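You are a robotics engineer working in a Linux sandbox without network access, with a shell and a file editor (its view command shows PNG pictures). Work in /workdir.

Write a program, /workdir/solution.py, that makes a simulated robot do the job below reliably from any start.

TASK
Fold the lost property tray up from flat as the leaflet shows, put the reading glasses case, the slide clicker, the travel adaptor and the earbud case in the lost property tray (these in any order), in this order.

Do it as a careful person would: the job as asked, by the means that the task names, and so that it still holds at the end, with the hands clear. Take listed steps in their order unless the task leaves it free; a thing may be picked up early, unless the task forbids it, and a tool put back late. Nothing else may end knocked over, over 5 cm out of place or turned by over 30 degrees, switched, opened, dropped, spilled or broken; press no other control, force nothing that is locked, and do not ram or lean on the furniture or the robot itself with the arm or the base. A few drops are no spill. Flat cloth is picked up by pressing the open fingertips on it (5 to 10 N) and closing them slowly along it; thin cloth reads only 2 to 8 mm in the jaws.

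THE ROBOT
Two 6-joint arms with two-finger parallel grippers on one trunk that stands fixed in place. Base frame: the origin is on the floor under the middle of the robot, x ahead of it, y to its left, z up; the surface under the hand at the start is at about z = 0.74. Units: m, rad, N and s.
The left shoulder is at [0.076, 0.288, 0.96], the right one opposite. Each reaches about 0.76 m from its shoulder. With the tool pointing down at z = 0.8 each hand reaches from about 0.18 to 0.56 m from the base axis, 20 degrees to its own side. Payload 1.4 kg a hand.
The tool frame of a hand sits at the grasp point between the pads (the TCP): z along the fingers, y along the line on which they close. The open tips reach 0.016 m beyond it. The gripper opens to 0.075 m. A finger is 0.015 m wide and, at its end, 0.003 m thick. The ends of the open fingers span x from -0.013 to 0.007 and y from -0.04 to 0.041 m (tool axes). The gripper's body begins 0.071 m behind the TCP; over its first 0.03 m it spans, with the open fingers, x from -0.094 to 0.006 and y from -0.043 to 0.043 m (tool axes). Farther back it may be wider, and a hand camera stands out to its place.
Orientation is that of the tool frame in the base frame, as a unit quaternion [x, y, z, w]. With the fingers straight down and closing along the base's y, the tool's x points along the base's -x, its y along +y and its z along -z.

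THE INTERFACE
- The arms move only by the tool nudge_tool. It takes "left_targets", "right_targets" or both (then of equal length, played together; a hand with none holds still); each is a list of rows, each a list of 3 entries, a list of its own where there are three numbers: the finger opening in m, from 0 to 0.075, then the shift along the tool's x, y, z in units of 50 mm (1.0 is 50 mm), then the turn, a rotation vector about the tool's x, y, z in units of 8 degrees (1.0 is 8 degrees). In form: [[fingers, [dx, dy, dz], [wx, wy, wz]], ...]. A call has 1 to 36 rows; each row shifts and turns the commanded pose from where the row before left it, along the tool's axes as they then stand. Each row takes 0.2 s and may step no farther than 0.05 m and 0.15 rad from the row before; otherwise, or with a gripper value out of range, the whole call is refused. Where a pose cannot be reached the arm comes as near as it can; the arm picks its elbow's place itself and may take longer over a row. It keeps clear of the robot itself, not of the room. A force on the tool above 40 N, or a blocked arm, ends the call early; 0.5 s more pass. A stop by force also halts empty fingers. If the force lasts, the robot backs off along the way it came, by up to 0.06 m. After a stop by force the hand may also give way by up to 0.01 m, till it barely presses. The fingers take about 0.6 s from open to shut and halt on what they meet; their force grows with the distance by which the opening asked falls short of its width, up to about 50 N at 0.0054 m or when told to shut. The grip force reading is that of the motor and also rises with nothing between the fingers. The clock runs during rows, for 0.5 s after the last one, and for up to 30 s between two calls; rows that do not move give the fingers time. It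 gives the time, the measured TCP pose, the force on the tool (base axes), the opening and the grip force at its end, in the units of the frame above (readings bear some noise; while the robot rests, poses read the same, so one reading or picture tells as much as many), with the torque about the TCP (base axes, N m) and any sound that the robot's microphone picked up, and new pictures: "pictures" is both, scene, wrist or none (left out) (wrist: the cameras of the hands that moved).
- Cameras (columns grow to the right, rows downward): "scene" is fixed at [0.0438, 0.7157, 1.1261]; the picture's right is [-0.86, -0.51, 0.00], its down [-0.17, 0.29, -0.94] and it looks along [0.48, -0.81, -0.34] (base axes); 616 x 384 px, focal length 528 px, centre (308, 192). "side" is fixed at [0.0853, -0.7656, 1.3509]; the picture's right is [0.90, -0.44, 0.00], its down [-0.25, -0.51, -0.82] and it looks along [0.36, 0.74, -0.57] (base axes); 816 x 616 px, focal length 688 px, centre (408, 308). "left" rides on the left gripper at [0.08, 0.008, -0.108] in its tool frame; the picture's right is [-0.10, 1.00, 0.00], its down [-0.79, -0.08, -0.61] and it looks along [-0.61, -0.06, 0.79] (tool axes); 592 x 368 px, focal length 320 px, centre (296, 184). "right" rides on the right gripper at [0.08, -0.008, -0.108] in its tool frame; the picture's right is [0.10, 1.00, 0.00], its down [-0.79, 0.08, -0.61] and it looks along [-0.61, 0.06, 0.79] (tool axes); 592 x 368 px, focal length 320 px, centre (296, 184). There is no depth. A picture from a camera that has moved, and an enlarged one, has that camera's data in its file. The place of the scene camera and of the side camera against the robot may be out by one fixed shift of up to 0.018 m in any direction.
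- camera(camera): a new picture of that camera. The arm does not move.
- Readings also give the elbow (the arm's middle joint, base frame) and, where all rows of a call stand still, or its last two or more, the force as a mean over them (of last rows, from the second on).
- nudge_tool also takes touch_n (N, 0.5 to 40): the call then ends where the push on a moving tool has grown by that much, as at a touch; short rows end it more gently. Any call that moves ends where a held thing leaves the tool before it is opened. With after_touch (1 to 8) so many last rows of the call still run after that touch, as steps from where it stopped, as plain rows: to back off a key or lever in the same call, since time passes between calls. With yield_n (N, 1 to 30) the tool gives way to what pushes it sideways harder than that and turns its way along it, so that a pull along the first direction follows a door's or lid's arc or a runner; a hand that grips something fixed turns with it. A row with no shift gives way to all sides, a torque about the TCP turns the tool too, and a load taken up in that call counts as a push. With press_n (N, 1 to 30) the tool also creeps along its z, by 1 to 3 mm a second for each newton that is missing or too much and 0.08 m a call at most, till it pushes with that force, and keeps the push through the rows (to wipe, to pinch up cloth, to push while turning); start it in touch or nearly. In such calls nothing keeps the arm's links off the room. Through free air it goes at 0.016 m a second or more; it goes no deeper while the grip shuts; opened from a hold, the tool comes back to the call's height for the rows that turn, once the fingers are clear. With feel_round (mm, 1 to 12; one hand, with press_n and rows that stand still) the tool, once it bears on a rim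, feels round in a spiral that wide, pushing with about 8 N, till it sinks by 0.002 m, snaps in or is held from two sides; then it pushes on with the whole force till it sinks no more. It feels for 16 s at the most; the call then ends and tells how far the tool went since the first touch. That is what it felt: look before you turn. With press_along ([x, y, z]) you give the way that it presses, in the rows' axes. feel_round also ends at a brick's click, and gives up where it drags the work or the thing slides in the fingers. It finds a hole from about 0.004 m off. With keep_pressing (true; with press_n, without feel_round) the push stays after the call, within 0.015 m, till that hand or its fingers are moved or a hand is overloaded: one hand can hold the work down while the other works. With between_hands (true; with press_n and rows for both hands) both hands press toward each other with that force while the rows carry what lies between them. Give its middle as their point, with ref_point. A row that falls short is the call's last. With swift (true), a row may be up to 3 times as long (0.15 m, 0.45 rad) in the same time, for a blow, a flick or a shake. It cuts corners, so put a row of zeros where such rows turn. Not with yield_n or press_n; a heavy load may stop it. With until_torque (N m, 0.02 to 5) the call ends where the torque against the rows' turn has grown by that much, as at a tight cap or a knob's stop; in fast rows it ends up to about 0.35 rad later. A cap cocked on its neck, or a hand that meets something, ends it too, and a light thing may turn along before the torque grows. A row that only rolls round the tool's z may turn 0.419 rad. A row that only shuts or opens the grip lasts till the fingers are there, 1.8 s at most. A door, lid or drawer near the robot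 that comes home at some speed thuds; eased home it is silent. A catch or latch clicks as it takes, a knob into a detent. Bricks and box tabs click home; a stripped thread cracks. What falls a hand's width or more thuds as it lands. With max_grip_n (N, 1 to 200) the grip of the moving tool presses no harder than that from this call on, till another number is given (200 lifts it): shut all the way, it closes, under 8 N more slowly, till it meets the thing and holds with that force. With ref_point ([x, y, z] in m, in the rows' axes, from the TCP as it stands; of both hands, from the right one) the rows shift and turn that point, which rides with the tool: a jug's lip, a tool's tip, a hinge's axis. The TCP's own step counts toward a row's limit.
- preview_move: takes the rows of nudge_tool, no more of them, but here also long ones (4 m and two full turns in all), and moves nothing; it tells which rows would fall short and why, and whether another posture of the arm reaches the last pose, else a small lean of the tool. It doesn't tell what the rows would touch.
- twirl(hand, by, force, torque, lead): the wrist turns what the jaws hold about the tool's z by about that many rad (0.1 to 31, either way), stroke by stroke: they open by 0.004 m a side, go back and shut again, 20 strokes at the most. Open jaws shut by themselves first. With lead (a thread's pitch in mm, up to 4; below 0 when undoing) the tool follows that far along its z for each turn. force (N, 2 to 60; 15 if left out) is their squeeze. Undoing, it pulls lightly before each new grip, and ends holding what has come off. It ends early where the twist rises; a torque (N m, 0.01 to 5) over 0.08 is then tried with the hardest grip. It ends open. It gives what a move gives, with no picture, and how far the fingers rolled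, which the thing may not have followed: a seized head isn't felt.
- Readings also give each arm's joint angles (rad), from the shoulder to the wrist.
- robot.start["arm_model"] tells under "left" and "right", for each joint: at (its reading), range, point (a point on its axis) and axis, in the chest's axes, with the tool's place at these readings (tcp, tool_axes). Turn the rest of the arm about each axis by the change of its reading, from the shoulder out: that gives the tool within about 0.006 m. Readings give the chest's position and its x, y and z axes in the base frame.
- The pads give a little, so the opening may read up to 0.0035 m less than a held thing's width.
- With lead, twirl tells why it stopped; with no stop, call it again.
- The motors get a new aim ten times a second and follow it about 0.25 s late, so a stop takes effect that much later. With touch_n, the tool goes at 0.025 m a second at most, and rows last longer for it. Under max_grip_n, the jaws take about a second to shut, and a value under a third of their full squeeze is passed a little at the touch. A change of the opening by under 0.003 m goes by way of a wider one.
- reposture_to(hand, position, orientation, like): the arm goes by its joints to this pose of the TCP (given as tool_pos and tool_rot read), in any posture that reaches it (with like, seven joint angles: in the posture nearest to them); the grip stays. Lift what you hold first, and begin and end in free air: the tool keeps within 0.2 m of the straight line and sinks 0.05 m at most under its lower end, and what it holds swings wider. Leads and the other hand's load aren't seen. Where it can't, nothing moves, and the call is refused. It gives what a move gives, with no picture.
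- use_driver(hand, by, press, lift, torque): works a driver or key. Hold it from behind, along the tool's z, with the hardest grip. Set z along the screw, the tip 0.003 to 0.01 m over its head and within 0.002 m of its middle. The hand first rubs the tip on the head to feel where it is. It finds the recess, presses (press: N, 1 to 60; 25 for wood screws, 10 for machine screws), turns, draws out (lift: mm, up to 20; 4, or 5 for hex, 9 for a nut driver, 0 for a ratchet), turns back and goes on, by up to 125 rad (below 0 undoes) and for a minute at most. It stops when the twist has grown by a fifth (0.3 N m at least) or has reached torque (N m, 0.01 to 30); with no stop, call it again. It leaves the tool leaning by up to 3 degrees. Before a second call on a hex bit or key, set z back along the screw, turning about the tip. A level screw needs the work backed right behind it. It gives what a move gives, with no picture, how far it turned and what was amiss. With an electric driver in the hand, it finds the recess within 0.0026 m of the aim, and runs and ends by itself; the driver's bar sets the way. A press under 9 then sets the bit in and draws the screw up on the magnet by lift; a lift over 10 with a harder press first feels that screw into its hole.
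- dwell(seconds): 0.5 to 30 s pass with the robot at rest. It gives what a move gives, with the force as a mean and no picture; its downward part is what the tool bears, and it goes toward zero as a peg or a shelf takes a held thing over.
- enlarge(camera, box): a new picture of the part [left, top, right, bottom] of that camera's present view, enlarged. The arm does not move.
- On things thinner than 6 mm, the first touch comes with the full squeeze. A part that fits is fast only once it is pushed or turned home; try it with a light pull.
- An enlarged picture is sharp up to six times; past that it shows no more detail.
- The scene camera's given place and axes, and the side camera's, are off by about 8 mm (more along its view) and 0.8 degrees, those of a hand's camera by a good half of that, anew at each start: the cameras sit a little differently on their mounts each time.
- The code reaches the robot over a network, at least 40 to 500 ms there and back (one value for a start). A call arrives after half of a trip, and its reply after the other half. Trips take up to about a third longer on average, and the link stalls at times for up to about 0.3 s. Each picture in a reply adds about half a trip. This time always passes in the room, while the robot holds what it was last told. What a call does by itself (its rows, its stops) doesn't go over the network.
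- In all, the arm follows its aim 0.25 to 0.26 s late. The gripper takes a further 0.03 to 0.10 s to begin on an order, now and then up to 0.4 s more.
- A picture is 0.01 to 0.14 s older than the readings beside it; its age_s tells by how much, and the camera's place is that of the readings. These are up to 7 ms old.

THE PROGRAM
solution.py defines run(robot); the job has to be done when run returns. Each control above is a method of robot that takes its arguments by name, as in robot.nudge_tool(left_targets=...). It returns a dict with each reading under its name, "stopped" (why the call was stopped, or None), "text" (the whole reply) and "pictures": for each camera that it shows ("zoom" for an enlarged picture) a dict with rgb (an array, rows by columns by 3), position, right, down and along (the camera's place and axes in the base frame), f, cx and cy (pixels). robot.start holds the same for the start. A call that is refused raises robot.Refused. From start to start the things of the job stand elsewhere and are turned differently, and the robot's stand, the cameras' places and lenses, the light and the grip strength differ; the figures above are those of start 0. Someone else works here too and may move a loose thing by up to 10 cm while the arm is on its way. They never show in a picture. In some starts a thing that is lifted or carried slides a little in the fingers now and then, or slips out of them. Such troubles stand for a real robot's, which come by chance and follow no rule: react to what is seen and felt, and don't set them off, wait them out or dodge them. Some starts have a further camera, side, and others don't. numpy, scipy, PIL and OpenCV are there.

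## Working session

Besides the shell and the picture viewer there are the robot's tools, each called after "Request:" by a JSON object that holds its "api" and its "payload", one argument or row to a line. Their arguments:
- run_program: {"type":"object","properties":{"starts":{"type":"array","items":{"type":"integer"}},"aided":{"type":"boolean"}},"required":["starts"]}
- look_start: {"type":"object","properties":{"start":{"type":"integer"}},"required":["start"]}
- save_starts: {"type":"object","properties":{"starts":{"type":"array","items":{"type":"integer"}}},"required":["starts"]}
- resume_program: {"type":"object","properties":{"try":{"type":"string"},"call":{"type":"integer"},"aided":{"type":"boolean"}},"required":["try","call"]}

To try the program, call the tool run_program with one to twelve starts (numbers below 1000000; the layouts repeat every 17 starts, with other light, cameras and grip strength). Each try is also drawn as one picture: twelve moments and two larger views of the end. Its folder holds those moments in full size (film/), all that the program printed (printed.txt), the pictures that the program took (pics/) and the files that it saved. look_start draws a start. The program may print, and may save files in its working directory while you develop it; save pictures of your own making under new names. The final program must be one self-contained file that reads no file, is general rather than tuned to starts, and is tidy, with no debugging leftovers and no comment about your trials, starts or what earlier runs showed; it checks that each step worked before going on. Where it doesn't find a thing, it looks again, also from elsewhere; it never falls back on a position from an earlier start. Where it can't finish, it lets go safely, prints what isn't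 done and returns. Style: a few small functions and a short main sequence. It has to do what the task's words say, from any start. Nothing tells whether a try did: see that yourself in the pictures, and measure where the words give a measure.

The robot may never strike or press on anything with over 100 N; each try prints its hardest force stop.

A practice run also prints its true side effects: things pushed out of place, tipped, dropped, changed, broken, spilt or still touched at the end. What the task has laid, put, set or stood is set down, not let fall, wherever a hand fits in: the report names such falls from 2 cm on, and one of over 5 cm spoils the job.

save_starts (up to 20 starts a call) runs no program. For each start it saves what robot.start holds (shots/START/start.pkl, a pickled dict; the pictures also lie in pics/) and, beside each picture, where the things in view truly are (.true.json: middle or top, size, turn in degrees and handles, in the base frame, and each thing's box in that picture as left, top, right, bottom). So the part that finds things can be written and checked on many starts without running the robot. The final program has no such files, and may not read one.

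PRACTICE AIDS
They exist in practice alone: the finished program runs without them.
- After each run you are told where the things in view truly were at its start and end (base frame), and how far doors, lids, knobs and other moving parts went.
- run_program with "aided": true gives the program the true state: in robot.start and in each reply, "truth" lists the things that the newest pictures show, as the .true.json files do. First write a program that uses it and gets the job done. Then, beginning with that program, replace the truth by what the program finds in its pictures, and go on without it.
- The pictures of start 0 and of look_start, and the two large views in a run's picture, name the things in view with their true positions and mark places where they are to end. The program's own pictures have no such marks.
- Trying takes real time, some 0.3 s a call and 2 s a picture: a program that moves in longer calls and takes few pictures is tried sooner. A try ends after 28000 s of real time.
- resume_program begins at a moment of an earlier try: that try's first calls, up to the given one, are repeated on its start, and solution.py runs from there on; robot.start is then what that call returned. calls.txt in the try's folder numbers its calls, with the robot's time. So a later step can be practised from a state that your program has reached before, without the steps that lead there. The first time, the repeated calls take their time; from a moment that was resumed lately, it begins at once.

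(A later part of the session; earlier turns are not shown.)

Request:
{"api": "run_program", "payload": {
  "starts": [4,6,7,9,12,14,15,16],
  "aided": true
}}

```text
start 4: the program ran to its end; ended at 523 s after 267 calls; force stops 0; side effects: none; picture: runs/101_start4/film.png
truly, at the start (base frame, m): lost property tray middle [0.401, -0.001, 0.741], turned 97.0 degrees; reading glasses case middle [0.439, 0.33, 0.756], turned -54.0 degrees; lost property tray inside top [0.397, -0.002, 0.743], turned 97.0 degrees; slide clicker middle [0.426, -0.485, 0.75], turned 120.0 degrees; travel adaptor middle [0.309, -0.352, 0.759], turned -102.0 degrees; earbud case middle [0.292, 0.314, 0.752], turned 23.0 degrees; lost property tray right back ear middle [0.282, 0.14, 0.741], turned to 0.0 degrees (shut 90.0, open 0.0); lost property tray right outer wall middle [0.384, 0.148, 0.741], turned to 0.0 degrees (shut 90.0, open 0.0); lost property tray right wall top middle [0.38, 0.177, 0.741], turned to 0.0 degrees (shut 90.0, open 0.0); lost property tray right inner wall middle [0.377, 0.207, 0.741], turned to 0.0 degrees (shut 90.0, open 0.0); lost property tray back wall middle [0.299, -0.013, 0.741], turned to 0.0 degrees (shut 90.0, open 0.0); lost property tray right front ear middle [0.485, 0.164, 0.741], turned to 0.0 degrees (shut 90.0, open 0.0); lost property tray left back ear middle [0.318, -0.166, 0.741], turned to 0.0 degrees (shut 90.0, open 0.0); lost property tray front wall middle [0.504, 0.011, 0.741], turned to 0.0 degrees (shut 90.0, open 0.0); lost property tray left wall top middle [0.422, -0.18, 0.741], turned to 0.0 degrees (shut 90.0, open 0.0); lost property tray left outer wall middle [0.419, -0.15, 0.741], turned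 to 0.0 degrees (shut 90.0, open 0.0)
truly, at the end (base frame, m): lost property tray middle [0.412, 0.006, 0.741], turned 89.0 degrees; reading glasses case middle [0.439, 0.33, 0.756], turned -54.0 degrees; lost property tray inside top [0.408, 0.006, 0.743], turned 89.0 degrees; slide clicker middle [0.426, -0.485, 0.75], turned 120.0 degrees; travel adaptor middle [0.309, -0.352, 0.759], turned -102.0 degrees; earbud case middle [0.292, 0.314, 0.752], turned 23.0 degrees; lost property tray right back ear middle [0.368, 0.135, 0.771], turned to 76.9 degrees (shut 90.0, open 0.0); lost property tray right inner wall middle [0.417, 0.215, 0.742], turned to -0.0 degrees (shut 90.0, open 0.0); lost property tray left inner wall middle [0.407, -0.203, 0.742], turned to -0.0 degrees (shut 90.0, open 0.0); lost property tray left back ear middle [0.362, -0.12, 0.771], turned to 77.4 degrees (shut 90.0, open 0.0); lost property tray right wall top middle [0.416, 0.186, 0.742], turned to -0.0 degrees (shut 90.0, open 0.0); lost property tray left wall top middle [0.408, -0.174, 0.742], turned to -0.0 degrees (shut 90.0, open 0.0); lost property tray right outer wall middle [0.415, 0.156, 0.742], turned to 0.2 degrees (shut 90.0, open 0.0); lost property tray left outer wall middle [0.409, -0.144, 0.742], turned to 0.2 degrees (shut 90.0, open 0.0); lost property tray right front ear middle [0.46, 0.133, 0.769], turned to 76.5 degrees (shut 90.0, open 0.0); lost property tray left front ear middle [0.454, -0.123, 0.769], turned to 76.5 degrees (shut 90.0, open 0.0)
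truly, parts that move: lost property tray right back ear turns from 90 (shut) to 0 (open) degrees: 0 at the start, -4.2 to 151.2 on the way, 76.9 at the end; lost property tray right outer wall turns from 90 (shut) to 0 (open) degrees: 0 at the start, 0 to 1.9 on the way, 0.2 at the end; lost property tray right wall top turns from 90 (shut) to 0 (open) degrees: 0 at the start, 0 to 0 on the way, -0 at the end; lost property tray right inner wall turns from 90 (shut) to 0 (open) degrees: 0 at the start, 0 to 0 on the way, -0 at the end; lost property tray back wall turns from 90 (shut) to 0 (open) degrees: 0 at the start, 0 to 137.6 on the way, 82.1 at the end; lost property tray right front ear turns from 90 (shut) to 0 (open) degrees: 0 at the start, -22.5 to 150.5 on the way, 76.5 at the end; lost property tray left back ear turns from 90 (shut) to 0 (open) degrees: 0 at the start, -4.2 to 151.8 on the way, 77.4 at the end; lost property tray front wall turns from 90 (shut) to 0 (open) degrees: 0 at the start, 0 to 144.2 on the way, 86.2 at the end

start 6: the program ran to its end; ended at 836 s after 411 calls; force stops 0; side effects: none; picture: runs/101_start6/film.png
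truly, at the start (base frame, m): lost property tray middle [0.43, 0.115, 0.741], turned -110.0 degrees; reading glasses case middle [0.57, 0.425, 0.756], turned -70.0 degrees; lost property tray inside top [0.434, 0.113, 0.743], turned -110.0 degrees; slide clicker middle [0.6, -0.181, 0.75], turned -5.0 degrees; travel adaptor middle [0.464, -0.306, 0.759], turned -87.0 degrees; earbud case middle [0.327, 0.382, 0.752], turned 48.0 degrees; lost property tray left front ear middle [0.387, 0.295, 0.741], turned to 0.0 degrees (shut 90.0, open 0.0); lost property tray front wall middle [0.333, 0.15, 0.741], turned to 0.0 degrees (shut 90.0, open 0.0); lost property tray left outer wall middle [0.482, 0.256, 0.741], turned to 0.0 degrees (shut 90.0, open 0.0); lost property tray left wall top middle [0.492, 0.284, 0.741], turned to 0.0 degrees (shut 90.0, open 0.0); lost property tray left inner wall middle [0.502, 0.311, 0.741], turned to 0.0 degrees (shut 90.0, open 0.0); lost property tray left back ear middle [0.579, 0.225, 0.741], turned to 0.0 degrees (shut 90.0, open 0.0); lost property tray back wall middle [0.527, 0.08, 0.741], turned to 0.0 degrees (shut 90.0, open 0.0); lost property tray right front ear middle [0.282, 0.005, 0.741], turned to 0.0 degrees (shut 90.0, open 0.0); lost property tray right outer wall middle [0.379, -0.026, 0.741], turned to 0.0 degrees (shut 90.0, open 0.0); lost property tray right wall top middle [0.369, -0.054, 0.741], turned to 0.0 degrees (shut 90.0, open 0.0)
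truly, at the end (base frame, m): lost property tray middle [0.389, 0.038, 0.741], turned -91.0 degrees; reading glasses case middle [0.57, 0.425, 0.756], turned -70.0 degrees; lost property tray inside top [0.393, 0.038, 0.743], turned -91.0 degrees; slide clicker middle [0.6, -0.181, 0.75], turned -5.0 degrees; travel adaptor middle [0.464, -0.306, 0.759], turned -87.0 degrees; earbud case middle [0.327, 0.382, 0.752], turned 48.0 degrees; lost property tray left wall top middle [0.392, 0.159, 0.794], turned to 91.1 degrees (shut 90.0, open 0.0); lost property tray left front ear middle [0.348, 0.16, 0.769], turned to 89.6 degrees (shut 90.0, open 0.0); lost property tray left outer wall middle [0.392, 0.162, 0.768], turned to 89.4 degrees (shut 90.0, open 0.0); lost property tray left inner wall middle [0.392, 0.155, 0.768], turned to 88.1 degrees (shut 90.0, open 0.0); lost property tray left back ear middle [0.436, 0.158, 0.769], turned to 89.6 degrees (shut 90.0, open 0.0); lost property tray right wall top middle [0.386, -0.082, 0.795], turned to 80.7 degrees (shut 90.0, open 0.0); lost property tray right front ear middle [0.342, -0.081, 0.769], turned to 89.6 degrees (shut 90.0, open 0.0); lost property tray right outer wall middle [0.386, -0.085, 0.768], turned to 89.5 degrees (shut 90.0, open 0.0); lost property tray right inner wall middle [0.386, -0.078, 0.77], turned to 98.5 degrees (shut 90.0, open 0.0); lost property tray front wall middle [0.311, 0.04, 0.768], turned to 85.9 degrees (shut 90.0, open 0.0)
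truly, parts that move: lost property tray left front ear turns from 90 (shut) to 0 (open) degrees: 0 at the start, -2.8 to 150.6 on the way, 89.6 at the end; lost property tray front wall turns from 90 (shut) to 0 (open) degrees: 0 at the start, 0 to 135.9 on the way, 85.9 at the end; lost property tray left outer wall turns from 90 (shut) to 0 (open) degrees: 0 at the start, 0 to 90.3 on the way, 89.4 at the end; lost property tray left wall top turns from 90 (shut) to 0 (open) degrees: 0 at the start, -0.1 to 104.8 on the way, 91.1 at the end; lost property tray left inner wall turns from 90 (shut) to 0 (open) degrees: 0 at the start, 0 to 110 on the way, 88.1 at the end; lost property tray left back ear turns from 90 (shut) to 0 (open) degrees: 0 at the start, -22.9 to 150.3 on the way, 89.6 at the end; lost property tray back wall turns from 90 (shut) to 0 (open) degrees: 0 at the start, 0 to 144.4 on the way, 86 at the end; lost property tray right front ear turns from 90 (shut) to 0 (open) degrees: 0 at the start, -2.8 to 152.1 on the way, 89.6 at the end

start 7: the program ran to its end; ended at 604 s after 322 calls; force stops 2, the hardest at 41 N; side effects: none; picture: runs/101_start7/film.png
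truly, at the start (base frame, m): lost property tray middle [0.378, -0.047, 0.741], turned -76.0 degrees; reading glasses case middle [0.582, 0.212, 0.756], turned -90.0 degrees; lost property tray inside top [0.382, -0.046, 0.743], turned -76.0 degrees; slide clicker middle [0.365, -0.382, 0.75], turned 137.0 degrees; travel adaptor middle [0.308, -0.497, 0.759], turned -142.0 degrees; earbud case middle [0.223, 0.219, 0.752], turned -16.0 degrees; lost property tray left front ear middle [0.243, 0.079, 0.741], turned to 0.0 degrees (shut 90.0, open 0.0); lost property tray right front ear middle [0.315, -0.221, 0.741], turned to 0.0 degrees (shut 90.0, open 0.0); lost property tray left outer wall middle [0.343, 0.099, 0.741], turned to 0.0 degrees (shut 90.0, open 0.0); lost property tray right inner wall middle [0.427, -0.25, 0.741], turned to 0.0 degrees (shut 90.0, open 0.0); lost property tray left wall top middle [0.336, 0.128, 0.741], turned to 0.0 degrees (shut 90.0, open 0.0); lost property tray right wall top middle [0.42, -0.222, 0.741], turned to 0.0 degrees (shut 90.0, open 0.0); lost property tray front wall middle [0.278, -0.071, 0.741], turned to 0.0 degrees (shut 90.0, open 0.0); lost property tray right outer wall middle [0.413, -0.193, 0.741], turned to 0.0 degrees (shut 90.0, open 0.0); lost property tray left inner wall middle [0.329, 0.157, 0.741], turned to 0.0 degrees (shut 90.0, open 0.0); lost property tray left back ear middle [0.441, 0.127, 0.741], turned to 0.0 degrees (shut 90.0, open 0.0)
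truly, at the end (base frame, m): lost property tray middle [0.4, -0.037, 0.741], turned -89.0 degrees; reading glasses case middle [0.582, 0.212, 0.756], turned -90.0 degrees; lost property tray inside top [0.404, -0.037, 0.743], turned -89.0 degrees; slide clicker middle [0.365, -0.382, 0.75], turned 137.0 degrees; travel adaptor middle [0.308, -0.497, 0.759], turned -142.0 degrees; earbud case middle [0.223, 0.219, 0.752], turned -16.0 degrees; lost property tray right front ear middle [0.355, -0.164, 0.77], turned to 78.0 degrees (shut 90.0, open 0.0); lost property tray right inner wall middle [0.402, -0.246, 0.742], turned to -0.0 degrees (shut 90.0, open 0.0); lost property tray right wall top middle [0.402, -0.216, 0.742], turned to -0.0 degrees (shut 90.0, open 0.0); lost property tray right outer wall middle [0.401, -0.187, 0.742], turned to 0.3 degrees (shut 90.0, open 0.0); lost property tray left inner wall middle [0.398, 0.173, 0.742], turned to -0.0 degrees (shut 90.0, open 0.0); lost property tray right back ear middle [0.447, -0.164, 0.77], turned to 76.1 degrees (shut 90.0, open 0.0); lost property tray left front ear middle [0.353, 0.091, 0.77], turned to 77.2 degrees (shut 90.0, open 0.0); lost property tray left wall top middle [0.398, 0.143, 0.742], turned to 0.0 degrees (shut 90.0, open 0.0); lost property tray left outer wall middle [0.399, 0.113, 0.742], turned to 0.3 degrees (shut 90.0, open 0.0); lost property tray front wall middle [0.321, -0.037, 0.768], turned to 83.7 degrees (shut 90.0, open 0.0)
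truly, parts that move: lost property tray left front ear turns from 90 (shut) to 0 (open) degrees: 0 at the start, -7.7 to 151.8 on the way, 77.2 at the end; lost property tray right front ear turns from 90 (shut) to 0 (open) degrees: 0 at the start, -7.7 to 152.8 on the way, 78 at the end; lost property tray left outer wall turns from 90 (shut) to 0 (open) degrees: 0 at the start, 0 to 1.9 on the way, 0.3 at the end; lost property tray right inner wall turns from 90 (shut) to 0 (open) degrees: 0 at the start, 0 to 0 on the way, -0 at the end; lost property tray left wall top turns from 90 (shut) to 0 (open) degrees: 0 at the start, 0 to 0 on the way, 0 at the end; lost property tray right wall top turns from 90 (shut) to 0 (open) degrees: 0 at the start, 0 to 0 on the way, -0 at the end; lost property tray front wall turns from 90 (shut) to 0 (open) degrees: 0 at the start, 0 to 140 on the way, 83.7 at the end; lost property tray right outer wall turns from 90 (shut) to 0 (open) degrees: 0 at the start, 0 to 1.7 on the way, 0.3 at the end

start 9: the program ran to its end; ended at 415 s after 254 calls; force stops 1, the hardest at 40 N; side effects: none; picture: runs/101_start9/film.png
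truly, at the start (base frame, m): lost property tray middle [0.34, 0.124, 0.741], turned 105.0 degrees; reading glasses case middle [0.371, 0.541, 0.756], turned -35.0 degrees; lost property tray inside top [0.336, 0.123, 0.743], turned 105.0 degrees; slide clicker middle [0.344, -0.373, 0.75], turned 92.0 degrees; travel adaptor middle [0.503, -0.25, 0.759], turned 161.0 degrees; earbud case middle [0.251, 0.458, 0.752], turned 92.0 degrees; lost property tray right front ear middle [0.398, 0.3, 0.741], turned to 0.0 degrees (shut 90.0, open 0.0); lost property tray right wall top middle [0.293, 0.298, 0.741], turned to 0.0 degrees (shut 90.0, open 0.0); lost property tray right inner wall middle [0.285, 0.326, 0.741], turned to 0.0 degrees (shut 90.0, open 0.0); lost property tray right outer wall middle [0.301, 0.269, 0.741], turned to 0.0 degrees (shut 90.0, open 0.0); lost property tray front wall middle [0.439, 0.151, 0.741], turned to 0.0 degrees (shut 90.0, open 0.0); lost property tray right back ear middle [0.201, 0.247, 0.741], turned to 0.0 degrees (shut 90.0, open 0.0); lost property tray back wall middle [0.24, 0.097, 0.741], turned to 0.0 degrees (shut 90.0, open 0.0); lost property tray left inner wall middle [0.394, -0.078, 0.741], turned to 0.0 degrees (shut 90.0, open 0.0); lost property tray left front ear middle [0.478, 0.002, 0.741], turned to 0.0 degrees (shut 90.0, open 0.0); lost property tray left outer wall middle [0.379, -0.021, 0.741], turned to 0.0 degrees (shut 90.0, open 0.0)
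truly, at the end (base frame, m): lost property tray middle [0.379, 0.057, 0.742], turned 98.0 degrees; reading glasses case middle [0.371, 0.541, 0.756], turned -35.0 degrees; lost property tray inside top [0.375, 0.056, 0.743], turned 98.0 degrees; slide clicker middle [0.344, -0.373, 0.75], turned 92.0 degrees; travel adaptor middle [0.503, -0.25, 0.759], turned 161.0 degrees; earbud case middle [0.251, 0.458, 0.752], turned 92.0 degrees; lost property tray right front ear middle [0.443, 0.221, 0.766], turned to -13.3 degrees (shut 90.0, open 0.0); lost property tray right inner wall middle [0.35, 0.264, 0.743], turned to 0.0 degrees (shut 90.0, open 0.0); lost property tray right wall top middle [0.354, 0.235, 0.742], turned to 0.5 degrees (shut 90.0, open 0.0); lost property tray right outer wall middle [0.358, 0.205, 0.742], turned to 0.9 degrees (shut 90.0, open 0.0); lost property tray right back ear middle [0.258, 0.195, 0.749], turned to 0.7 degrees (shut 90.0, open 0.0); lost property tray front wall middle [0.457, 0.068, 0.768], turned to 86.3 degrees (shut 90.0, open 0.0); lost property tray left back ear middle [0.301, -0.11, 0.749], turned to -0.2 degrees (shut 90.0, open 0.0); lost property tray left inner wall middle [0.409, -0.15, 0.742], turned to -0.0 degrees (shut 90.0, open 0.0); lost property tray left wall top middle [0.404, -0.121, 0.741], turned to 0.1 degrees (shut 90.0, open 0.0); lost property tray back wall middle [0.278, 0.043, 0.749], turned to 17.2 degrees (shut 90.0, open 0.0)
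truly, parts that move: lost property tray right front ear turns from 90 (shut) to 0 (open) degrees: 0 at the start, -33.7 to 0.1 on the way, -13.3 at the end; lost property tray right wall top turns from 90 (shut) to 0 (open) degrees: 0 at the start, 0 to 0.6 on the way, 0.5 at the end; lost property tray right inner wall turns from 90 (shut) to 0 (open) degrees: 0 at the start, 0 to 0 on the way, 0 at the end; lost property tray right outer wall turns from 90 (shut) to 0 (open) degrees: 0 at the start, 0 to 2.4 on the way, 0.9 at the end; lost property tray front wall turns from 90 (shut) to 0 (open) degrees: 0 at the start, 0 to 148 on the way, 86.3 at the end; lost property tray right back ear turns from 90 (shut) to 0 (open) degrees: 0 at the start, -0.2 to 0.8 on the way, 0.7 at the end; lost property tray back wall turns from 90 (shut) to 0 (open) degrees: 0 at the start, 0 to 33.3 on the way, 17.2 at the end; lost property tray left inner wall turns from 90 (shut) to 0 (open) degrees: 0 at the start, 0 to 0 on the way, -0 at the end

start 12: the program ran to its end; ended at 177 s after 92 calls; force stops 1, the hardest at 40 N; side effects: none; picture: runs/101_start12/film.png
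truly, at the start (base frame, m): lost property tray middle [0.48, -0.045, 0.741], turned 91.0 degrees; reading glasses case middle [0.537, 0.362, 0.756], turned 128.0 degrees; lost property tray inside top [0.476, -0.045, 0.743], turned 91.0 degrees; slide clicker middle [0.391, -0.47, 0.75], turned -13.0 degrees; travel adaptor middle [0.436, -0.352, 0.759], turned 31.0 degrees; earbud case middle [0.404, 0.291, 0.752], turned 146.0 degrees; lost property tray right back ear middle [0.374, 0.107, 0.741], turned to 0.0 degrees (shut 90.0, open 0.0); lost property tray right wall top middle [0.475, 0.135, 0.741], turned to 0.0 degrees (shut 90.0, open 0.0); lost property tray right outer wall middle [0.476, 0.105, 0.741], turned to 0.0 degrees (shut 90.0, open 0.0); lost property tray right inner wall middle [0.474, 0.164, 0.741], turned to 0.0 degrees (shut 90.0, open 0.0); lost property tray back wall middle [0.376, -0.048, 0.741], turned to 0.0 degrees (shut 90.0, open 0.0); lost property tray right front ear middle [0.577, 0.112, 0.741], turned to 0.0 degrees (shut 90.0, open 0.0); lost property tray left back ear middle [0.382, -0.202, 0.741], turned to 0.0 degrees (shut 90.0, open 0.0); lost property tray front wall middle [0.583, -0.042, 0.741], turned to 0.0 degrees (shut 90.0, open 0.0); lost property tray left inner wall middle [0.485, -0.254, 0.741], turned to 0.0 degrees (shut 90.0, open 0.0); lost property tray left wall top middle [0.484, -0.225, 0.741], turned to 0.0 degrees (shut 90.0, open 0.0)
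truly, at the end (base frame, m): lost property tray middle [0.4, -0.048, 0.741], turned 93.0 degrees; reading glasses case middle [0.537, 0.362, 0.756], turned 128.0 degrees; lost property tray inside top [0.396, -0.048, 0.743], turned 93.0 degrees; slide clicker middle [0.391, -0.47, 0.75], turned -13.0 degrees; travel adaptor middle [0.436, -0.352, 0.759], turned 31.0 degrees; earbud case middle [0.404, 0.291, 0.752], turned 146.0 degrees; lost property tray left inner wall middle [0.41, -0.257, 0.742], turned to 0.0 degrees (shut 90.0, open 0.0); lost property tray left wall top middle [0.409, -0.228, 0.741], turned to 0.0 degrees (shut 90.0, open 0.0); lost property tray left outer wall middle [0.407, -0.198, 0.741], turned to -0.0 degrees (shut 90.0, open 0.0); lost property tray left front ear middle [0.509, -0.197, 0.742], turned to 0.2 degrees (shut 90.0, open 0.0); lost property tray left back ear middle [0.306, -0.207, 0.742], turned to 0.1 degrees (shut 90.0, open 0.0); lost property tray right inner wall middle [0.39, 0.161, 0.742], turned to 0.0 degrees (shut 90.0, open 0.0); lost property tray right back ear middle [0.291, 0.101, 0.742], turned to 0.1 degrees (shut 90.0, open 0.0); lost property tray right wall top middle [0.391, 0.132, 0.742], turned to 0.0 degrees (shut 90.0, open 0.0); lost property tray right outer wall middle [0.392, 0.102, 0.742], turned to 0.0 degrees (shut 90.0, open 0.0); lost property tray front wall middle [0.503, -0.043, 0.742], turned to 0.2 degrees (shut 90.0, open 0.0)
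truly, parts that move: lost property tray right back ear turns from 90 (shut) to 0 (open) degrees: 0 at the start, 0 to 0.1 on the way, 0.1 at the end; lost property tray right wall top turns from 90 (shut) to 0 (open) degrees: 0 at the start, 0 to 0 on the way, 0 at the end; lost property tray right outer wall turns from 90 (shut) to 0 (open) degrees: 0 at the start, 0 to 0 on the way, 0 at the end; lost property tray right inner wall turns from 90 (shut) to 0 (open) degrees: 0 at the start, 0 to 0 on the way, 0 at the end; lost property tray back wall turns from 90 (shut) to 0 (open) degrees: 0 at the start, -0.1 to 0.1 on the way, -0 at the end; lost property tray right front ear turns from 90 (shut) to 0 (open) degrees: 0 at the start, 0 to 0.2 on the way, 0.2 at the end; lost property tray left back ear turns from 90 (shut) to 0 (open) degrees: 0 at the start, 0 to 0.1 on the way, 0.1 at the end; lost property tray front wall turns from 90 (shut) to 0 (open) degrees: 0 at the start, -0.1 to 0.2 on the way, 0.2 at the end

start 14: the program ran to its end; ended at 484 s after 254 calls; force stops 0; side effects: none; picture: runs/101_start14/film.png
truly, at the start (base frame, m): lost property tray middle [0.35, -0.085, 0.741], turned -92.0 degrees; reading glasses case middle [0.427, 0.281, 0.756], turned 42.0 degrees; lost property tray inside top [0.354, -0.085, 0.743], turned -92.0 degrees; slide clicker middle [0.255, -0.422, 0.75], turned -127.0 degrees; travel adaptor middle [0.33, -0.525, 0.759], turned -86.0 degrees; earbud case middle [0.221, 0.335, 0.752], turned 172.0 degrees; lost property tray right inner wall middle [0.343, -0.294, 0.741], turned to 0.0 degrees (shut 90.0, open 0.0); lost property tray right wall top middle [0.344, -0.265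, 0.741], turned to 0.0 degrees (shut 90.0, open 0.0); lost property tray right outer wall middle [0.345, -0.235, 0.741], turned to 0.0 degrees (shut 90.0, open 0.0); lost property tray right back ear middle [0.446, -0.243, 0.741], turned to 0.0 degrees (shut 90.0, open 0.0); lost property tray right front ear middle [0.243, -0.236, 0.741], turned to 0.0 degrees (shut 90.0, open 0.0); lost property tray left front ear middle [0.254, 0.073, 0.741], turned to 0.0 degrees (shut 90.0, open 0.0); lost property tray left outer wall middle [0.356, 0.065, 0.741], turned to 0.0 degrees (shut 90.0, open 0.0); lost property tray left wall top middle [0.357, 0.095, 0.741], turned to 0.0 degrees (shut 90.0, open 0.0); lost property tray left inner wall middle [0.358, 0.124, 0.741], turned to 0.0 degrees (shut 90.0, open 0.0); lost property tray front wall middle [0.247, -0.081, 0.741], turned to 0.0 degrees (shut 90.0, open 0.0)
truly, at the end (base frame, m): lost property tray middle [0.389, -0.04, 0.741], turned -88.0 degrees; reading glasses case middle [0.427, 0.281, 0.756], turned 42.0 degrees; lost property tray inside top [0.393, -0.04, 0.743], turned -88.0 degrees; slide clicker middle [0.255, -0.422, 0.75], turned -127.0 degrees; travel adaptor middle [0.33, -0.525, 0.759], turned -86.0 degrees; earbud case middle [0.221, 0.335, 0.752], turned 172.0 degrees; lost property tray right front ear middle [0.315, -0.198, 0.766], turned to -0.3 degrees (shut 90.0, open 0.0); lost property tray right inner wall middle [0.398, -0.249, 0.742], turned to -0.0 degrees (shut 90.0, open 0.0); lost property tray right wall top middle [0.397, -0.22, 0.742], turned to -0.0 degrees (shut 90.0, open 0.0); lost property tray left inner wall middle [0.38, 0.169, 0.742], turned to -0.0 degrees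 (shut 90.0, open 0.0); lost property tray right outer wall middle [0.396, -0.19, 0.742], turned to 0.6 degrees (shut 90.0, open 0.0); lost property tray left front ear middle [0.336, 0.085, 0.772], turned to 77.0 degrees (shut 90.0, open 0.0); lost property tray left wall top middle [0.382, 0.139, 0.742], turned to -0.0 degrees (shut 90.0, open 0.0); lost property tray left outer wall middle [0.383, 0.11, 0.742], turned to 0.0 degrees (shut 90.0, open 0.0); lost property tray right back ear middle [0.48, -0.19, 0.766], turned to -10.5 degrees (shut 90.0, open 0.0); lost property tray left back ear middle [0.428, 0.089, 0.769], turned to 76.3 degrees (shut 90.0, open 0.0)
truly, parts that move: lost property tray right inner wall turns from 90 (shut) to 0 (open) degrees: 0 at the start, 0 to 0 on the way, -0 at the end; lost property tray right wall top turns from 90 (shut) to 0 (open) degrees: 0 at the start, 0 to 0 on the way, -0 at the end; lost property tray right outer wall turns from 90 (shut) to 0 (open) degrees: 0 at the start, 0 to 1.2 on the way, 0.6 at the end; lost property tray right back ear turns from 90 (shut) to 0 (open) degrees: 0 at the start, -23.9 to 0.1 on the way, -10.5 at the end; lost property tray right front ear turns from 90 (shut) to 0 (open) degrees: 0 at the start, -0.3 to 0.2 on the way, -0.3 at the end; lost property tray left front ear turns from 90 (shut) to 0 (open) degrees: 0 at the start, -0.1 to 151.4 on the way, 77 at the end; lost property tray left outer wall turns from 90 (shut) to 0 (open) degrees: 0 at the start, 0 to 1.2 on the way, 0 at the end; lost property tray left wall top turns from 90 (shut) to 0 (open) degrees: 0 at the start, 0 to 0 on the way, -0 at the end

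start 15: the program ran to its end; ended at 680 s after 377 calls; force stops 0; side effects: none; picture: runs/101_start15/film.png
truly, at the start (base frame, m): lost property tray middle [0.449, -0.062, 0.741], turned 113.0 degrees; reading glasses case middle [0.62, 0.308, 0.756], turned 116.0 degrees; lost property tray inside top [0.446, -0.063, 0.743], turned 113.0 degrees; slide clicker middle [0.517, -0.468, 0.75], turned 116.0 degrees; travel adaptor middle [0.438, -0.363, 0.759], turned -74.0 degrees; earbud case middle [0.473, 0.302, 0.752], turned 50.0 degrees; lost property tray back wall middle [0.355, -0.103, 0.741], turned to 0.0 degrees (shut 90.0, open 0.0); lost property tray left back ear middle [0.417, -0.244, 0.741], turned to 0.0 degrees (shut 90.0, open 0.0); lost property tray left outer wall middle [0.509, -0.199, 0.741], turned to 0.0 degrees (shut 90.0, open 0.0); lost property tray left wall top middle [0.521, -0.227, 0.741], turned to 0.0 degrees (shut 90.0, open 0.0); lost property tray left inner wall middle [0.532, -0.254, 0.741], turned to 0.0 degrees (shut 90.0, open 0.0); lost property tray right back ear middle [0.295, 0.04, 0.741], turned to 0.0 degrees (shut 90.0, open 0.0); lost property tray front wall middle [0.544, -0.021, 0.741], turned to 0.0 degrees (shut 90.0, open 0.0); lost property tray left front ear middle [0.604, -0.163, 0.741], turned to 0.0 degrees (shut 90.0, open 0.0); lost property tray right outer wall middle [0.39, 0.076, 0.741], turned to 0.0 degrees (shut 90.0, open 0.0); lost property tray right wall top middle [0.378, 0.104, 0.741], turned to 0.0 degrees (shut 90.0, open 0.0)
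truly, at the end (base frame, m): lost property tray middle [0.4, -0.04, 0.741], turned 93.0 degrees; reading glasses case middle [0.62, 0.308, 0.756], turned 116.0 degrees; lost property tray inside top [0.396, -0.041, 0.743], turned 93.0 degrees; slide clicker middle [0.517, -0.468, 0.75], turned 116.0 degrees; travel adaptor middle [0.438, -0.363, 0.759], turned -74.0 degrees; earbud case middle [0.473, 0.302, 0.752], turned 50.0 degrees; lost property tray left back ear middle [0.361, -0.171, 0.771], turned to 77.2 degrees (shut 90.0, open 0.0); lost property tray left inner wall middle [0.412, -0.249, 0.742], turned to -0.0 degrees (shut 90.0, open 0.0); lost property tray left wall top middle [0.411, -0.22, 0.742], turned to -0.0 degrees (shut 90.0, open 0.0); lost property tray left outer wall middle [0.409, -0.19, 0.742], turned to 0.2 degrees (shut 90.0, open 0.0); lost property tray right inner wall middle [0.388, 0.168, 0.742], turned to -0.0 degrees (shut 90.0, open 0.0); lost property tray left front ear middle [0.453, -0.166, 0.769], turned to 76.1 degrees (shut 90.0, open 0.0); lost property tray right wall top middle [0.389, 0.139, 0.742], turned to -0.0 degrees (shut 90.0, open 0.0); lost property tray right back ear middle [0.346, 0.084, 0.771], turned to 78.2 degrees (shut 90.0, open 0.0); lost property tray right outer wall middle [0.391, 0.109, 0.742], turned to 0.3 degrees (shut 90.0, open 0.0); lost property tray back wall middle [0.32, -0.045, 0.768], turned to 82.7 degrees (shut 90.0, open 0.0)
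truly, parts that move: lost property tray back wall turns from 90 (shut) to 0 (open) degrees: 0 at the start, 0 to 138.4 on the way, 82.7 at the end; lost property tray left back ear turns from 90 (shut) to 0 (open) degrees: 0 at the start, -5.4 to 151.4 on the way, 77.2 at the end; lost property tray left outer wall turns from 90 (shut) to 0 (open) degrees: 0 at the start, 0 to 1.7 on the way, 0.2 at the end; lost property tray left wall top turns from 90 (shut) to 0 (open) degrees: 0 at the start, 0 to 0 on the way, -0 at the end; lost property tray left inner wall turns from 90 (shut) to 0 (open) degrees: 0 at the start, 0 to 0 on the way, -0 at the end; lost property tray right back ear turns from 90 (shut) to 0 (open) degrees: 0 at the start, -5.4 to 153.5 on the way, 78.2 at the end; lost property tray front wall turns from 90 (shut) to 0 (open) degrees: 0 at the start, 0 to 142.6 on the way, 85.2 at the end; lost property tray left front ear turns from 90 (shut) to 0 (open) degrees: 0 at the start, -17.7 to 149.7 on the way, 76.1 at the end

start 16: the program ran to its end; ended at 739 s after 426 calls; force stops 0; side effects: none; picture: runs/101_start16/film.png
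truly, at the start (base frame, m): lost property tray middle [0.332, 0.038, 0.741], turned -92.0 degrees; reading glasses case middle [0.373, 0.377, 0.756], turned 9.0 degrees; lost property tray inside top [0.336, 0.038, 0.743], turned -92.0 degrees; slide clicker middle [0.569, -0.261, 0.75], turned 104.0 degrees; travel adaptor middle [0.297, -0.318, 0.759], turned 51.0 degrees; earbud case middle [0.242, 0.392, 0.752], turned -98.0 degrees; lost property tray left outer wall middle [0.338, 0.188, 0.741], turned to 0.0 degrees (shut 90.0, open 0.0); lost property tray left wall top middle [0.339, 0.218, 0.741], turned to 0.0 degrees (shut 90.0, open 0.0); lost property tray left inner wall middle [0.34, 0.247, 0.741], turned to 0.0 degrees (shut 90.0, open 0.0); lost property tray left back ear middle [0.44, 0.188, 0.741], turned to 0.0 degrees (shut 90.0, open 0.0); lost property tray left front ear middle [0.236, 0.196, 0.741], turned to 0.0 degrees (shut 90.0, open 0.0); lost property tray right front ear middle [0.224, -0.112, 0.741], turned to 0.0 degrees (shut 90.0, open 0.0); lost property tray right outer wall middle [0.326, -0.112, 0.741], turned to 0.0 degrees (shut 90.0, open 0.0); lost property tray front wall middle [0.229, 0.042, 0.741], turned to 0.0 degrees (shut 90.0, open 0.0); lost property tray right wall top middle [0.325, -0.142, 0.741], turned to 0.0 degrees (shut 90.0, open 0.0); lost property tray back wall middle [0.435, 0.034, 0.741], turned to 0.0 degrees (shut 90.0, open 0.0)
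truly, at the end (base frame, m): lost property tray middle [0.41, 0.03, 0.741], turned -94.0 degrees; reading glasses case middle [0.373, 0.377, 0.756], turned 9.0 degrees; lost property tray inside top [0.414, 0.03, 0.743], turned -94.0 degrees; slide clicker middle [0.569, -0.261, 0.75], turned 104.0 degrees; travel adaptor middle [0.297, -0.318, 0.759], turned 51.0 degrees; earbud case middle [0.242, 0.392, 0.752], turned -98.0 degrees; lost property tray left front ear middle [0.351, 0.163, 0.783], turned to 75.5 degrees (shut 90.0, open 0.0); lost property tray left inner wall middle [0.424, 0.239, 0.742], turned to -0.1 degrees (shut 90.0, open 0.0); lost property tray left wall top middle [0.422, 0.21, 0.742], turned to -0.2 degrees (shut 90.0, open 0.0); lost property tray left outer wall middle [0.42, 0.18, 0.742], turned to 0.3 degrees (shut 90.0, open 0.0); lost property tray right front ear middle [0.333, -0.093, 0.783], turned to 75.9 degrees (shut 90.0, open 0.0); lost property tray right inner wall middle [0.396, -0.178, 0.742], turned to -0.7 degrees (shut 90.0, open 0.0); lost property tray left back ear middle [0.467, 0.162, 0.769], turned to 64.7 degrees (shut 90.0, open 0.0); lost property tray right wall top middle [0.398, -0.149, 0.742], turned to -0.6 degrees (shut 90.0, open 0.0); lost property tray right outer wall middle [0.4, -0.119, 0.742], turned to 0.7 degrees (shut 90.0, open 0.0); lost property tray front wall middle [0.316, 0.037, 0.762], turned to 48.6 degrees (shut 90.0, open 0.0)
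truly, parts that move: lost property tray left outer wall turns from 90 (shut) to 0 (open) degrees: 0 at the start, 0 to 7.7 on the way, 0.3 at the end; lost property tray left wall top turns from 90 (shut) to 0 (open) degrees: 0 at the start, -0.6 to 8 on the way, -0.2 at the end; lost property tray left inner wall turns from 90 (shut) to 0 (open) degrees: 0 at the start, -0.6 to 7.4 on the way, -0.1 at the end; lost property tray left back ear turns from 90 (shut) to 0 (open) degrees: 0 at the start, -22.7 to 149.3 on the way, 64.7 at the end; lost property tray left front ear turns from 90 (shut) to 0 (open) degrees: 0 at the start, 0 to 151.1 on the way, 75.5 at the end; lost property tray right front ear turns from 90 (shut) to 0 (open) degrees: 0 at the start, -0.1 to 151.4 on the way, 75.9 at the end; lost property tray right outer wall turns from 90 (shut) to 0 (open) degrees: 0 at the start, 0 to 8.4 on the way, 0.7 at the end; lost property tray front wall turns from 90 (shut) to 0 (open) degrees: 0 at the start, -0.1 to 123 on the way, 48.6 at the end
```

```bash
cd /workdir; for s in 4 7 15; do echo "== $s"; cut -c1-170 runs/101_start$s/log.txt | grep -v '^e[FN][LR]' | tail -22; done
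```

```text
== 4
 54 (106,161,7) g65 b(0,-0) 52 23 | y-40 0
 back (210,76,4) g65 b(0,-0) 18 14 | y-14 0
F=17.9 N=14.1 oL=0.4 oR=0.5 | tray 10,2,1 -1 tilt 0
look 0.016 [ 0.397 -0.004  0.801] [13, 16]  tray 10,2,1 -1
CKPT lever 62
F r 21/59/9 21/59/10 36/48/5 50/47/10 65/47/15 80/46/13 82/46/12
F r 59/36/4 71/24/5 100/10/10 c100/2/25 114/2/60 128/2/60 142/4/60 143/4/60 143/4/60 81/2/60
F done 80.60540794121285
N r 15/56/6 15/54/12 31/53/8 46/48/14 60/48/13 63/48/13
N r 29/46/10 29/46/9 44/45/9 59/44/11 75/42/10 78/42/10 c85/33/19 c98/21/14 c132/3/35 137/2/34 137/2/34 85/2/33
N done 82.53308885006035
CKPT walls 147
look 0.04 [ 0.389  0.008 -0.933] [-1, -10]  tray 9,-1,1 -0
look 0.041 [ 0.388  0.01  -0.449] [73, 72]  tray 8,-0,1 -1
look 0.027 [ 0.386  0.009 -0.339] [0, -9]  tray 10,1,1 -1
look 0.025 [ 0.384  0.009 -1.467] [0, 16]  tray 10,0,1 -1
drag [0.405  0.0089 0.    ] [ 0.402  0.011 -0.884]
look 0.026 [ 0.402  0.01  -0.963] [0, 16]  tray 10,-2,1 -
look 0.025 [ 0.403  0.01  -0.879] [0, 73]  tray 9,-3,1 -0
look 0.027 [ 0.403  0.009 -0.86 ] [0, 73]  tray 9,-3,1 -0
ears
FINAL F=86.2 N=82.1 eFL=76.5 eFR=76.5 eNL=76.9 eNR=77.4 | tray 9,-3,1 -0 tilt 0 522.7
== 7
  LAG 85 13.8 [1. 6. 2. 6. 1. 1.]
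F r 18/60/9 18/60/10 34/49/6 48/48/10 64/45/11 78/44/11 82/37/4
F r 58/37/3 73/20/3 96/12/8 c98/2/34 112/2/52 125/2/52 138/4/52 141/5/52 141/5/52 80/2/52
drag [ 0.39 -0.04  0.  ] [ 0.375 -0.033  3.585]
drag [ 0.39   -0.0335  0.    ] [ 0.39  -0.038  0.639]
F done 80.42396050124357
N r 14/53/13 14/52/11 30/50/8 45/48/12 60/48/13 63/48/12
drag [ 0.405  -0.0355  0.    ] [ 0.402 -0.04  -1.671]
STOP the force on the tool  step:446<overfold:474<wall:639 [[2, 0, 0], [-6, -3, 20]] row 3 (right
N r 28/49/8 29/49/8 44/46/12 60/46/14 76/44/13 78/44/14 c82/39/18 c92/28/19 c139/3/24 139/3/24 86/3/24
N done 84.43214515441872
CKPT walls 202
drag [ 0.405  -0.0386  0.    ] [ 0.401 -0.037 -0.298]
look 0.024 [ 0.401 -0.036 -0.129] [0, -2]  tray 1,1,1 0 t
look 0.032 [ 0.399 -0.037  0.607] [74, 72]  tray 2,4,1 0 t
look 0.037 [ 0.402 -0.036  0.522] [0, -2]  tray -1,3,1 0 
look 0.024 [ 0.401 -0.035 -0.253] [25, 72]  tray -1,0,1 1 
look 0.03 [ 0.401 -0.036 -0.313] [24, 73]  tray -1,0,1 1 
look 0.028 [ 0.401 -0.036 -0.298] [24, 18]  tray -1,-0,1 1
look 0.024 [ 0.401 -0.037 -0.301] [24, 73]  tray -1,1,1 1 
ears
FINAL F=84.9 N=83.7 eFL=76.5 eFR=76.1 eNL=77.2 eNR=78.0 oL=0.3 oR=0.3 | tray -1,-0,1 1 tilt 0 603.9
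== 15
look 0.022 [ 0.428 -0.045  2.677] [11, 13]  tray 9,-0,1 0 
CKPT lever 118
drag [ 0.39 -0.04  0.  ] [ 0.396 -0.045 -1.391]
F r 18/59/9 18/59/9 34/49/11 48/48/12 62/47/10 78/46/10 82/42/10
F r 58/37/3 70/25/3 98/11/8 c100/2/28 115/2/53 128/2/53 141/5/53 141/5/54 141/5/54 80/2/52
F done 80.68522751179852
drag [ 0.405 -0.037  0.   ] [ 0.404 -0.039  0.217]
N r 14/54/9 14/54/9 29/50/9 44/48/10 59/47/12 62/47/12
N r 29/50/7 30/50/7 46/45/13 61/44/10 76/43/10 80/42/10 c87/32/22 c109/16/7 c137/2/28 138/2/53 138/2/53 88/2/53
N done 82.91815184875884
CKPT walls 243
drag [ 0.405 -0.04   0.   ] [ 0.397 -0.037  2.463]
look 0.029 [ 0.398 -0.037  2.658] [0, -5]  tray 13,-4,1 -
look 0.035 [ 0.393 -0.04   4.173] [73, 16]  tray 14,-0,1 -
look 0.03 [ 0.393 -0.039  4.15 ] [74, 73]  tray 14,-1,1 -
look 0.033 [ 0.396 -0.042  4.064] [0, -5]  tray 11,2,1 -0
look 0.052 [ 0.393 -0.041  3.159] [74, 14]  tray 10,1,1 -0
look 0.039 [ 0.39  -0.041  3.303] [75, 17]  tray 11,0,1 -0
look 0.037 [ 0.39  -0.041  3.491] [75, 18]  tray 11,0,1 -0
look 0.048 [ 0.39  -0.041  3.505] [74, 17]  tray 10,0,1 -1
ears
FINAL F=85.2 N=82.7 eFL=75.2 eFR=76.1 eNL=78.2 eNR=77.2 oL=0.3 | tray 10,0,1 -1 tilt 0 679.5
```

```bash
cd /workdir; for s in 12 9; do echo "== $s"; cut -c1-150 runs/101_start$s/log.txt | tail -42; done
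```

```text
== 12
CAL [ 0.4746 -0.0434  2.167 ] 1553 1665 0.16 [2, 2]
CKPT cal 13
drag [ 0.43 -0.04  0.  ] [ 0.436 -0.038 -0.07 ]
NEAR land:608<lever:616<start_walls:628 [ 1. -1.  0.  3.  4. -2.]
NEAR path:212<land:608<lever:616<start_walls: [ 1. -0.  0.  2.  4. -1.]
STOP the force on the tool  land:608<lever:616<start_walls:628 [[-9, 4, 3], [0, -1, 17]] row 3 (left 
 in (202,6,3) g65 b(0,-0) 0 0 | y4 -1
 16 (154,46,12) g65 b(0,-0) 0 0 | y4 -1
 | tray 4,-3,2 -1 tilt 0
look 0.026 [ 0.436 -0.038 -0.13 ] [0, -1]  tray 4,-3,2 -1
NEAR land:608<lever:616<start_walls:628 [ 1. -1.  0.  3.  5. -2.]
NEAR path:212<land:608<lever:616<start_walls: [ 1. -0.  0.  2.  4. -1.]
 in (180,26,7) g65 b(0,-0) 0 0 | y-37 3
 | tray -37,-10,2 3 tilt 0
look 0.029 [ 0.397 -0.046  3.442] [-2, 0]  tray 2,-2,2 -0
drag [ 0.43 -0.04  0.  ] [ 0.398 -0.046  3.277]
drag [ 0.43 -0.04  0.  ] [ 0.398 -0.046  3.232]
drag [ 0.43 -0.04  0.  ] [ 0.397 -0.046  3.269]
drag
FINAL  | tray 3,-2,1 -0 tilt 0 176.2
== 9
CAL [ 0.3392  0.1241 14.5479] 1356 1717 0.18 [2, 2]
CKPT cal 13
drag [0.395 0.04  0.   ] [0.375 0.044 8.751]
drag [0.395 0.04  0.   ] [0.391 0.042 1.715]
 in (207,-1,4) g65 b(0,-0) 0 0 | y-2 0
 16 (199,49,4) g65 b(0,-0) 13 3 | y-4 0
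 32 (178,103,4) g65 b(0,-0) 29 4 | y-12 0
STOP the force on the tool  lever:619<start_walls:628 [[7, 1, 0], [2, 2, 19]] row 7 (right
 54 (119,147,6) g64 b(0,-0) 9 1 | y-0 0
F=1.0 N=12.9 oL=0.7 oR=0.7 | tray -1,2,1 0 tilt 0
look 0.027 [0.392 0.045 1.559] [10, -1]  tray -2,-1,1 0
 in (213,1,3) g65 b(0,-0) 0 13 | y2 0
 16 (200,48,2) g66 b(0,-0) 10 29 | y1 0
 32 (178,92,2) g65 b(0,-0) 23 33 | y-4 0
 54 (116,153,4) g65 b(0,-0) 48 33 | y-24 0
 back (218,73,2) g65 b(0,-0) 15 18 | y-1 0
F=15.4 N=18.3 oL=0.7 oR=0.6 | tray -3,-2,1 0 tilt 0
look 0.027 [0.39  0.044 1.585] [17, 11]  tray -1,-1,1 0
CKPT lever 96
F l 18/63/11 18/63/12 35/57/5 47/47/14 62/45/9 77/43/12
STOP  crease:483<overfold:476<wall:639 [[5, 2, 18], [1, 0, 0]] row 1 (row 1  the arm would meet the robot's bo
F l 43/50/8 44/50/7 61/38/14 78/35/12 115/17/2 c134/2/28 146/3/54 147/2/54 147/2/54 87/2/54
SEARCH 0.105 0.105
drag [0.39 0.04 0.  ] [ 0.385  0.04  11.049]
SEARCH 0.114 0.115
drag [0.39   0.0399 0.    ] [0.383 0.056 8.933]
SEARCH 0.107 0.107
drag [0.39 0.04 0.  ] [ 0.376  0.059 10.321]
F done 87.58289491859644
drag [0.405 0.04  0.   ] [0.394 0.051 5.148]
drag [0.405 0.04  0.   ] [0.385 0.056 7.008]
drag [0.405 0.04  0.   ] [0.381 0.056 7.897]
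drag
FINAL F=86.3 N=17.2 eFL=-13.3 eFR=-16.6 eNL=0.7 oL=0.9 tL=0.5 | tray -2,1,2 0 tilt 0 414.8
```

```bash
cd /workdir; for s in 14 16; do echo "== $s"; cut -c1-150 runs/101_start$s/log.txt | grep -v '^ [0-9ib]' | tail -48; done
```

```text
== 14
CAL [ 0.3517 -0.0803 -0.5458] 1559 1682 0.22 [2, 2]
CKPT cal 13
drag [ 0.395 -0.04   0.   ] [ 0.386 -0.042  9.867]
drag [ 0.395 -0.04   0.   ] [ 0.391 -0.042  4.039]
F=1.0 N=17.6 oL=0.4 oR=0.5 | tray -3,-6,1 -1 tilt 0
look 0.029 [ 0.39  -0.043  3.736] [17, -1]  tray -2,-5,1 -
F=16.4 N=22.4 oL=0.6 oR=0.5 | tray 0,-4,1 -2 tilt 0
look 0.027 [ 0.391 -0.042  3.387] [22, 13]  tray -1,-5,1 -
CKPT lever 90
F r 18/61/7 19/57/10 34/48/14 48/48/16 63/47/13 78/47/12 80/47/11
F r 53/40/4 70/24/6 101/8/12 116/2/54 130/2/54 142/4/54 144/4/55 144/4/55 81/2/54
F done 81.46833296616335
N r 23/49/7 23/49/7 38/48/12 53/47/14 69/44/12 72/44/11
N r 37/44/6 40/41/7 65/33/8 101/15/3 c116/2/27 130/2/54 134/2/54 134/2/54 80/2/54
N done 81.49918313439277
CKPT walls 174
look 0.019 [ 0.391 -0.034  3.009] [0, -11]  tray -1,-9,1 -
eNL 12°/2mm/54N/(-0,-0,-0) 151°/2mm/54N/(5,-12,-0) -> 77.1
eFL -5°/2mm/54N/(2,-2,3) 150°/2mm/54N/(-9,2,-1) -> 76.4
look 0.034 [ 0.389 -0.035  3.8  ] [0, 73]  tray -1,-7,1 -
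eNL 77°/0mm/39N/(-3,0,0) -> 77.1
look 0.04 [ 0.391 -0.035  3.86 ] [0, 73]  tray -3,-6,1 -
eNL 77°/0mm/42N/(-2,0,-1) -> 77.0
look 0.032 [ 0.392 -0.034  3.903] [0, 73]  tray -4,-7,1 -
eNL 77°/0mm/42N/(-2,0,0) -> 77.0
look 0.046 [ 0.391 -0.034  3.808] [0, 73]  tray -3,-6,1 -
eNL 77°/0mm/32N/(-2,1,-0) -> 77.0
ears
FINAL F=86.4 N=79.8 eFL=76.3 eFR=-10.5 eNL=77.0 eNR=-0.3 oR=0.6 | tray -3,-5,1 -2 tilt 0 484.2
== 16
  seen 22.7/14.1 miss 0.025 [0.385 0.035 1.303]  tray 11,-8,1 -
drag [0.405  0.0353 0.    ] [0.408 0.037 0.315]
  seen 20.7/14.0 miss 0.027 [0.403 0.034 0.356]  tray 11,-7,1 -
N l 16/58/12 16/58/9 30/49/3 44/48/12 59/48/11 61/48/10
  seen 32.7/27.4 miss 0.029 [ 0.407  0.034 -0.12 ]  tray 11,-8,1 -
N l 29/51/8 30/51/8 45/45/15 60/44/11 76/42/10 79/42/10 c89/31/12 c123/8/4
N done 64.74507845441912
CKPT walls 169
look 0.028 [ 0.394  0.035 -0.947] [1, -10]  tray 7,-11,1 -
eNL 11°/2mm/58N/(0,0,1) 151°/2mm/59N/(3,-8,-2) -> 76.6
eFL -2°/2mm/59N/(2,-1,0) 149°/2mm/59N/(-3,-1,-2) -> 75.8
look 0.027 [0.393 0.035 0.018] [75, 18]  tray 7,-7,1 -3
eFL 76°/0mm/45N/(2,-1,-0) -> 75.8
look 0.028 [0.394 0.037 0.075] [74, 19]  tray 6,-9,1 -3
eFL 76°/0mm/46N/(-0,0,-1) -> 75.8
look 0.027 [0.394 0.038 0.093] [75, 71]  tray 6,-9,1 -3
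look 0.032 [ 0.391  0.04  -0.398] [0, -10]  tray 9,-11,1 -
eNR 11°/2mm/59N/(0,0,4) 151°/2mm/59N/(-4,-7,1) -> 76.9
eFR -2°/2mm/59N/(3,2,1) 152°/2mm/59N/(-2,-4,0) -> 77.2
look 0.032 [ 0.39   0.043 -0.884] [74, 19]  tray 9,-13,1 -
eFR 77°/0mm/46N/(0,0,-2) -> 77.2
look 0.028 [ 0.39   0.043 -0.894] [74, 20]  tray 9,-13,1 -
eFR 77°/0mm/42N/(0,-1,1) -> 77.2
look 0.032 [ 0.39   0.043 -0.869] [74, 73]  tray 9,-13,1 -
F=86.5 N=63.5 eFL=75.6 eFR=77.2 eNL=76.4 eNR=76.9 | tray 9,-13,1 -2 tilt 0
CKPT ears 275
look 0.025 [ 0.394  0.037 -0.356] [1]  tray 5,-8,1 -3
primed False F=86.4 N=50.5 eFL=75.6 eFR=77.1 eNL=76.3 eNR=76.7 | tray 4,-7,1 -3 tilt 0
F=86.4 N=50.5 eFL=75.6 eFR=77.1 eNL=76.3 eNR=76.7 iL=-0.6 oL=0.8 tL=-0.6 | tray 4,-7,1 -3 tilt 0
look 0.022 [0.392 0.039 0.092] [2]  tray 6,-9,1 -3
primed False F=86.4 N=48.5 eFL=75.5 eFR=77.1 eNL=76.3 eNR=76.7 iL=-0.6 oL=0.6 tL=-0.6 | tray 4,-8,1 -2 tilt 0
F=86.4 N=48.6 eFL=75.5 eFR=77.1 eNL=76.3 eNR=76.6 iL=-0.3 oL=0.4 tL=-0.4 | tray 4,-8,1 -2 tilt 0
look 0.029 [0.391 0.04  0.751] [1]  tray 5,-9,1 -3
primed False F=86.3 N=48.5 eFL=75.5 eFR=77.1 eNL=76.2 eNR=76.6 iL=-0.3 oL=0.3 tL=-0.3 | tray 4,-8,1 -3 tilt 0
F=86.3 N=48.6 eFL=75.5 eFR=77.0 eNL=76.2 eNR=76.6 tL=-0.3 | tray 3,-8,1 -3 tilt 0
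CKPT endl 341
look 0.035 [0.386 0.046 0.847] [1]  tray 8,-14,1 -
primed False F=86.2 N=48.5 eFL=75.4 eFR=77.0 eNL=76.2 eNR=76.5 tL=-0.3 | tray 0,-16,1 -5 tilt 0
F=86.2 N=48.6 eFL=75.3 eFR=76.9 eNL=75.9 eNR=76.4 iR=-0.4 oL=0.8 oR=0.8 tR=-0.5 | tray 0,-15,1 -5 tilt 0
look 0.036 [ 0.377  0.044 -1.727] [1]  tray 9,-12,1 -
primed False F=86.2 N=48.5 eFL=75.3 eFR=76.9 eNL=75.9 eNR=76.3 iR=-0.3 oL=0.3 oR=0.4 tR=-0.5 | tray 1,-15,1 -5 tilt 0
F=86.1 N=48.6 eFL=75.1 eFR=76.8 eNL=75.7 eNR=76.2 iR=-0.9 oL=0.3 oR=1.0 tR=-1.0 | tray 1,-14,1 -5 tilt 0
look 0.036 [ 0.369  0.043 -4.198] [1]  tray 10,-12,1 
drag [0.4  0.04 0.  ] [ 0.397  0.041 -1.64 ]
primed False F=85.9 N=48.5 eFL=64.7 eFR=76.7 eNL=75.5 eNR=75.9 iR=-0.4 oR=0.4 tR=-0.3 | tray 13,-11,1 -2 tilt 0
F=85.9 N=48.6 eFL=64.7 eFR=76.7 eNL=75.5 eNR=75.9 iR=-0.7 oL=0.3 oR=0.7 tR=-0.6 | tray 13,-11,1 -2 tilt 0
CKPT endr 425
FINAL F=85.9 N=48.6 eFL=64.7 eFR=76.7 eNL=75.5 eNR=75.9 iR=-0.7 oL=0.3 oR=0.7 tR=-0.6 | tray 13,-11,1 -2 tilt 0 739.2
```

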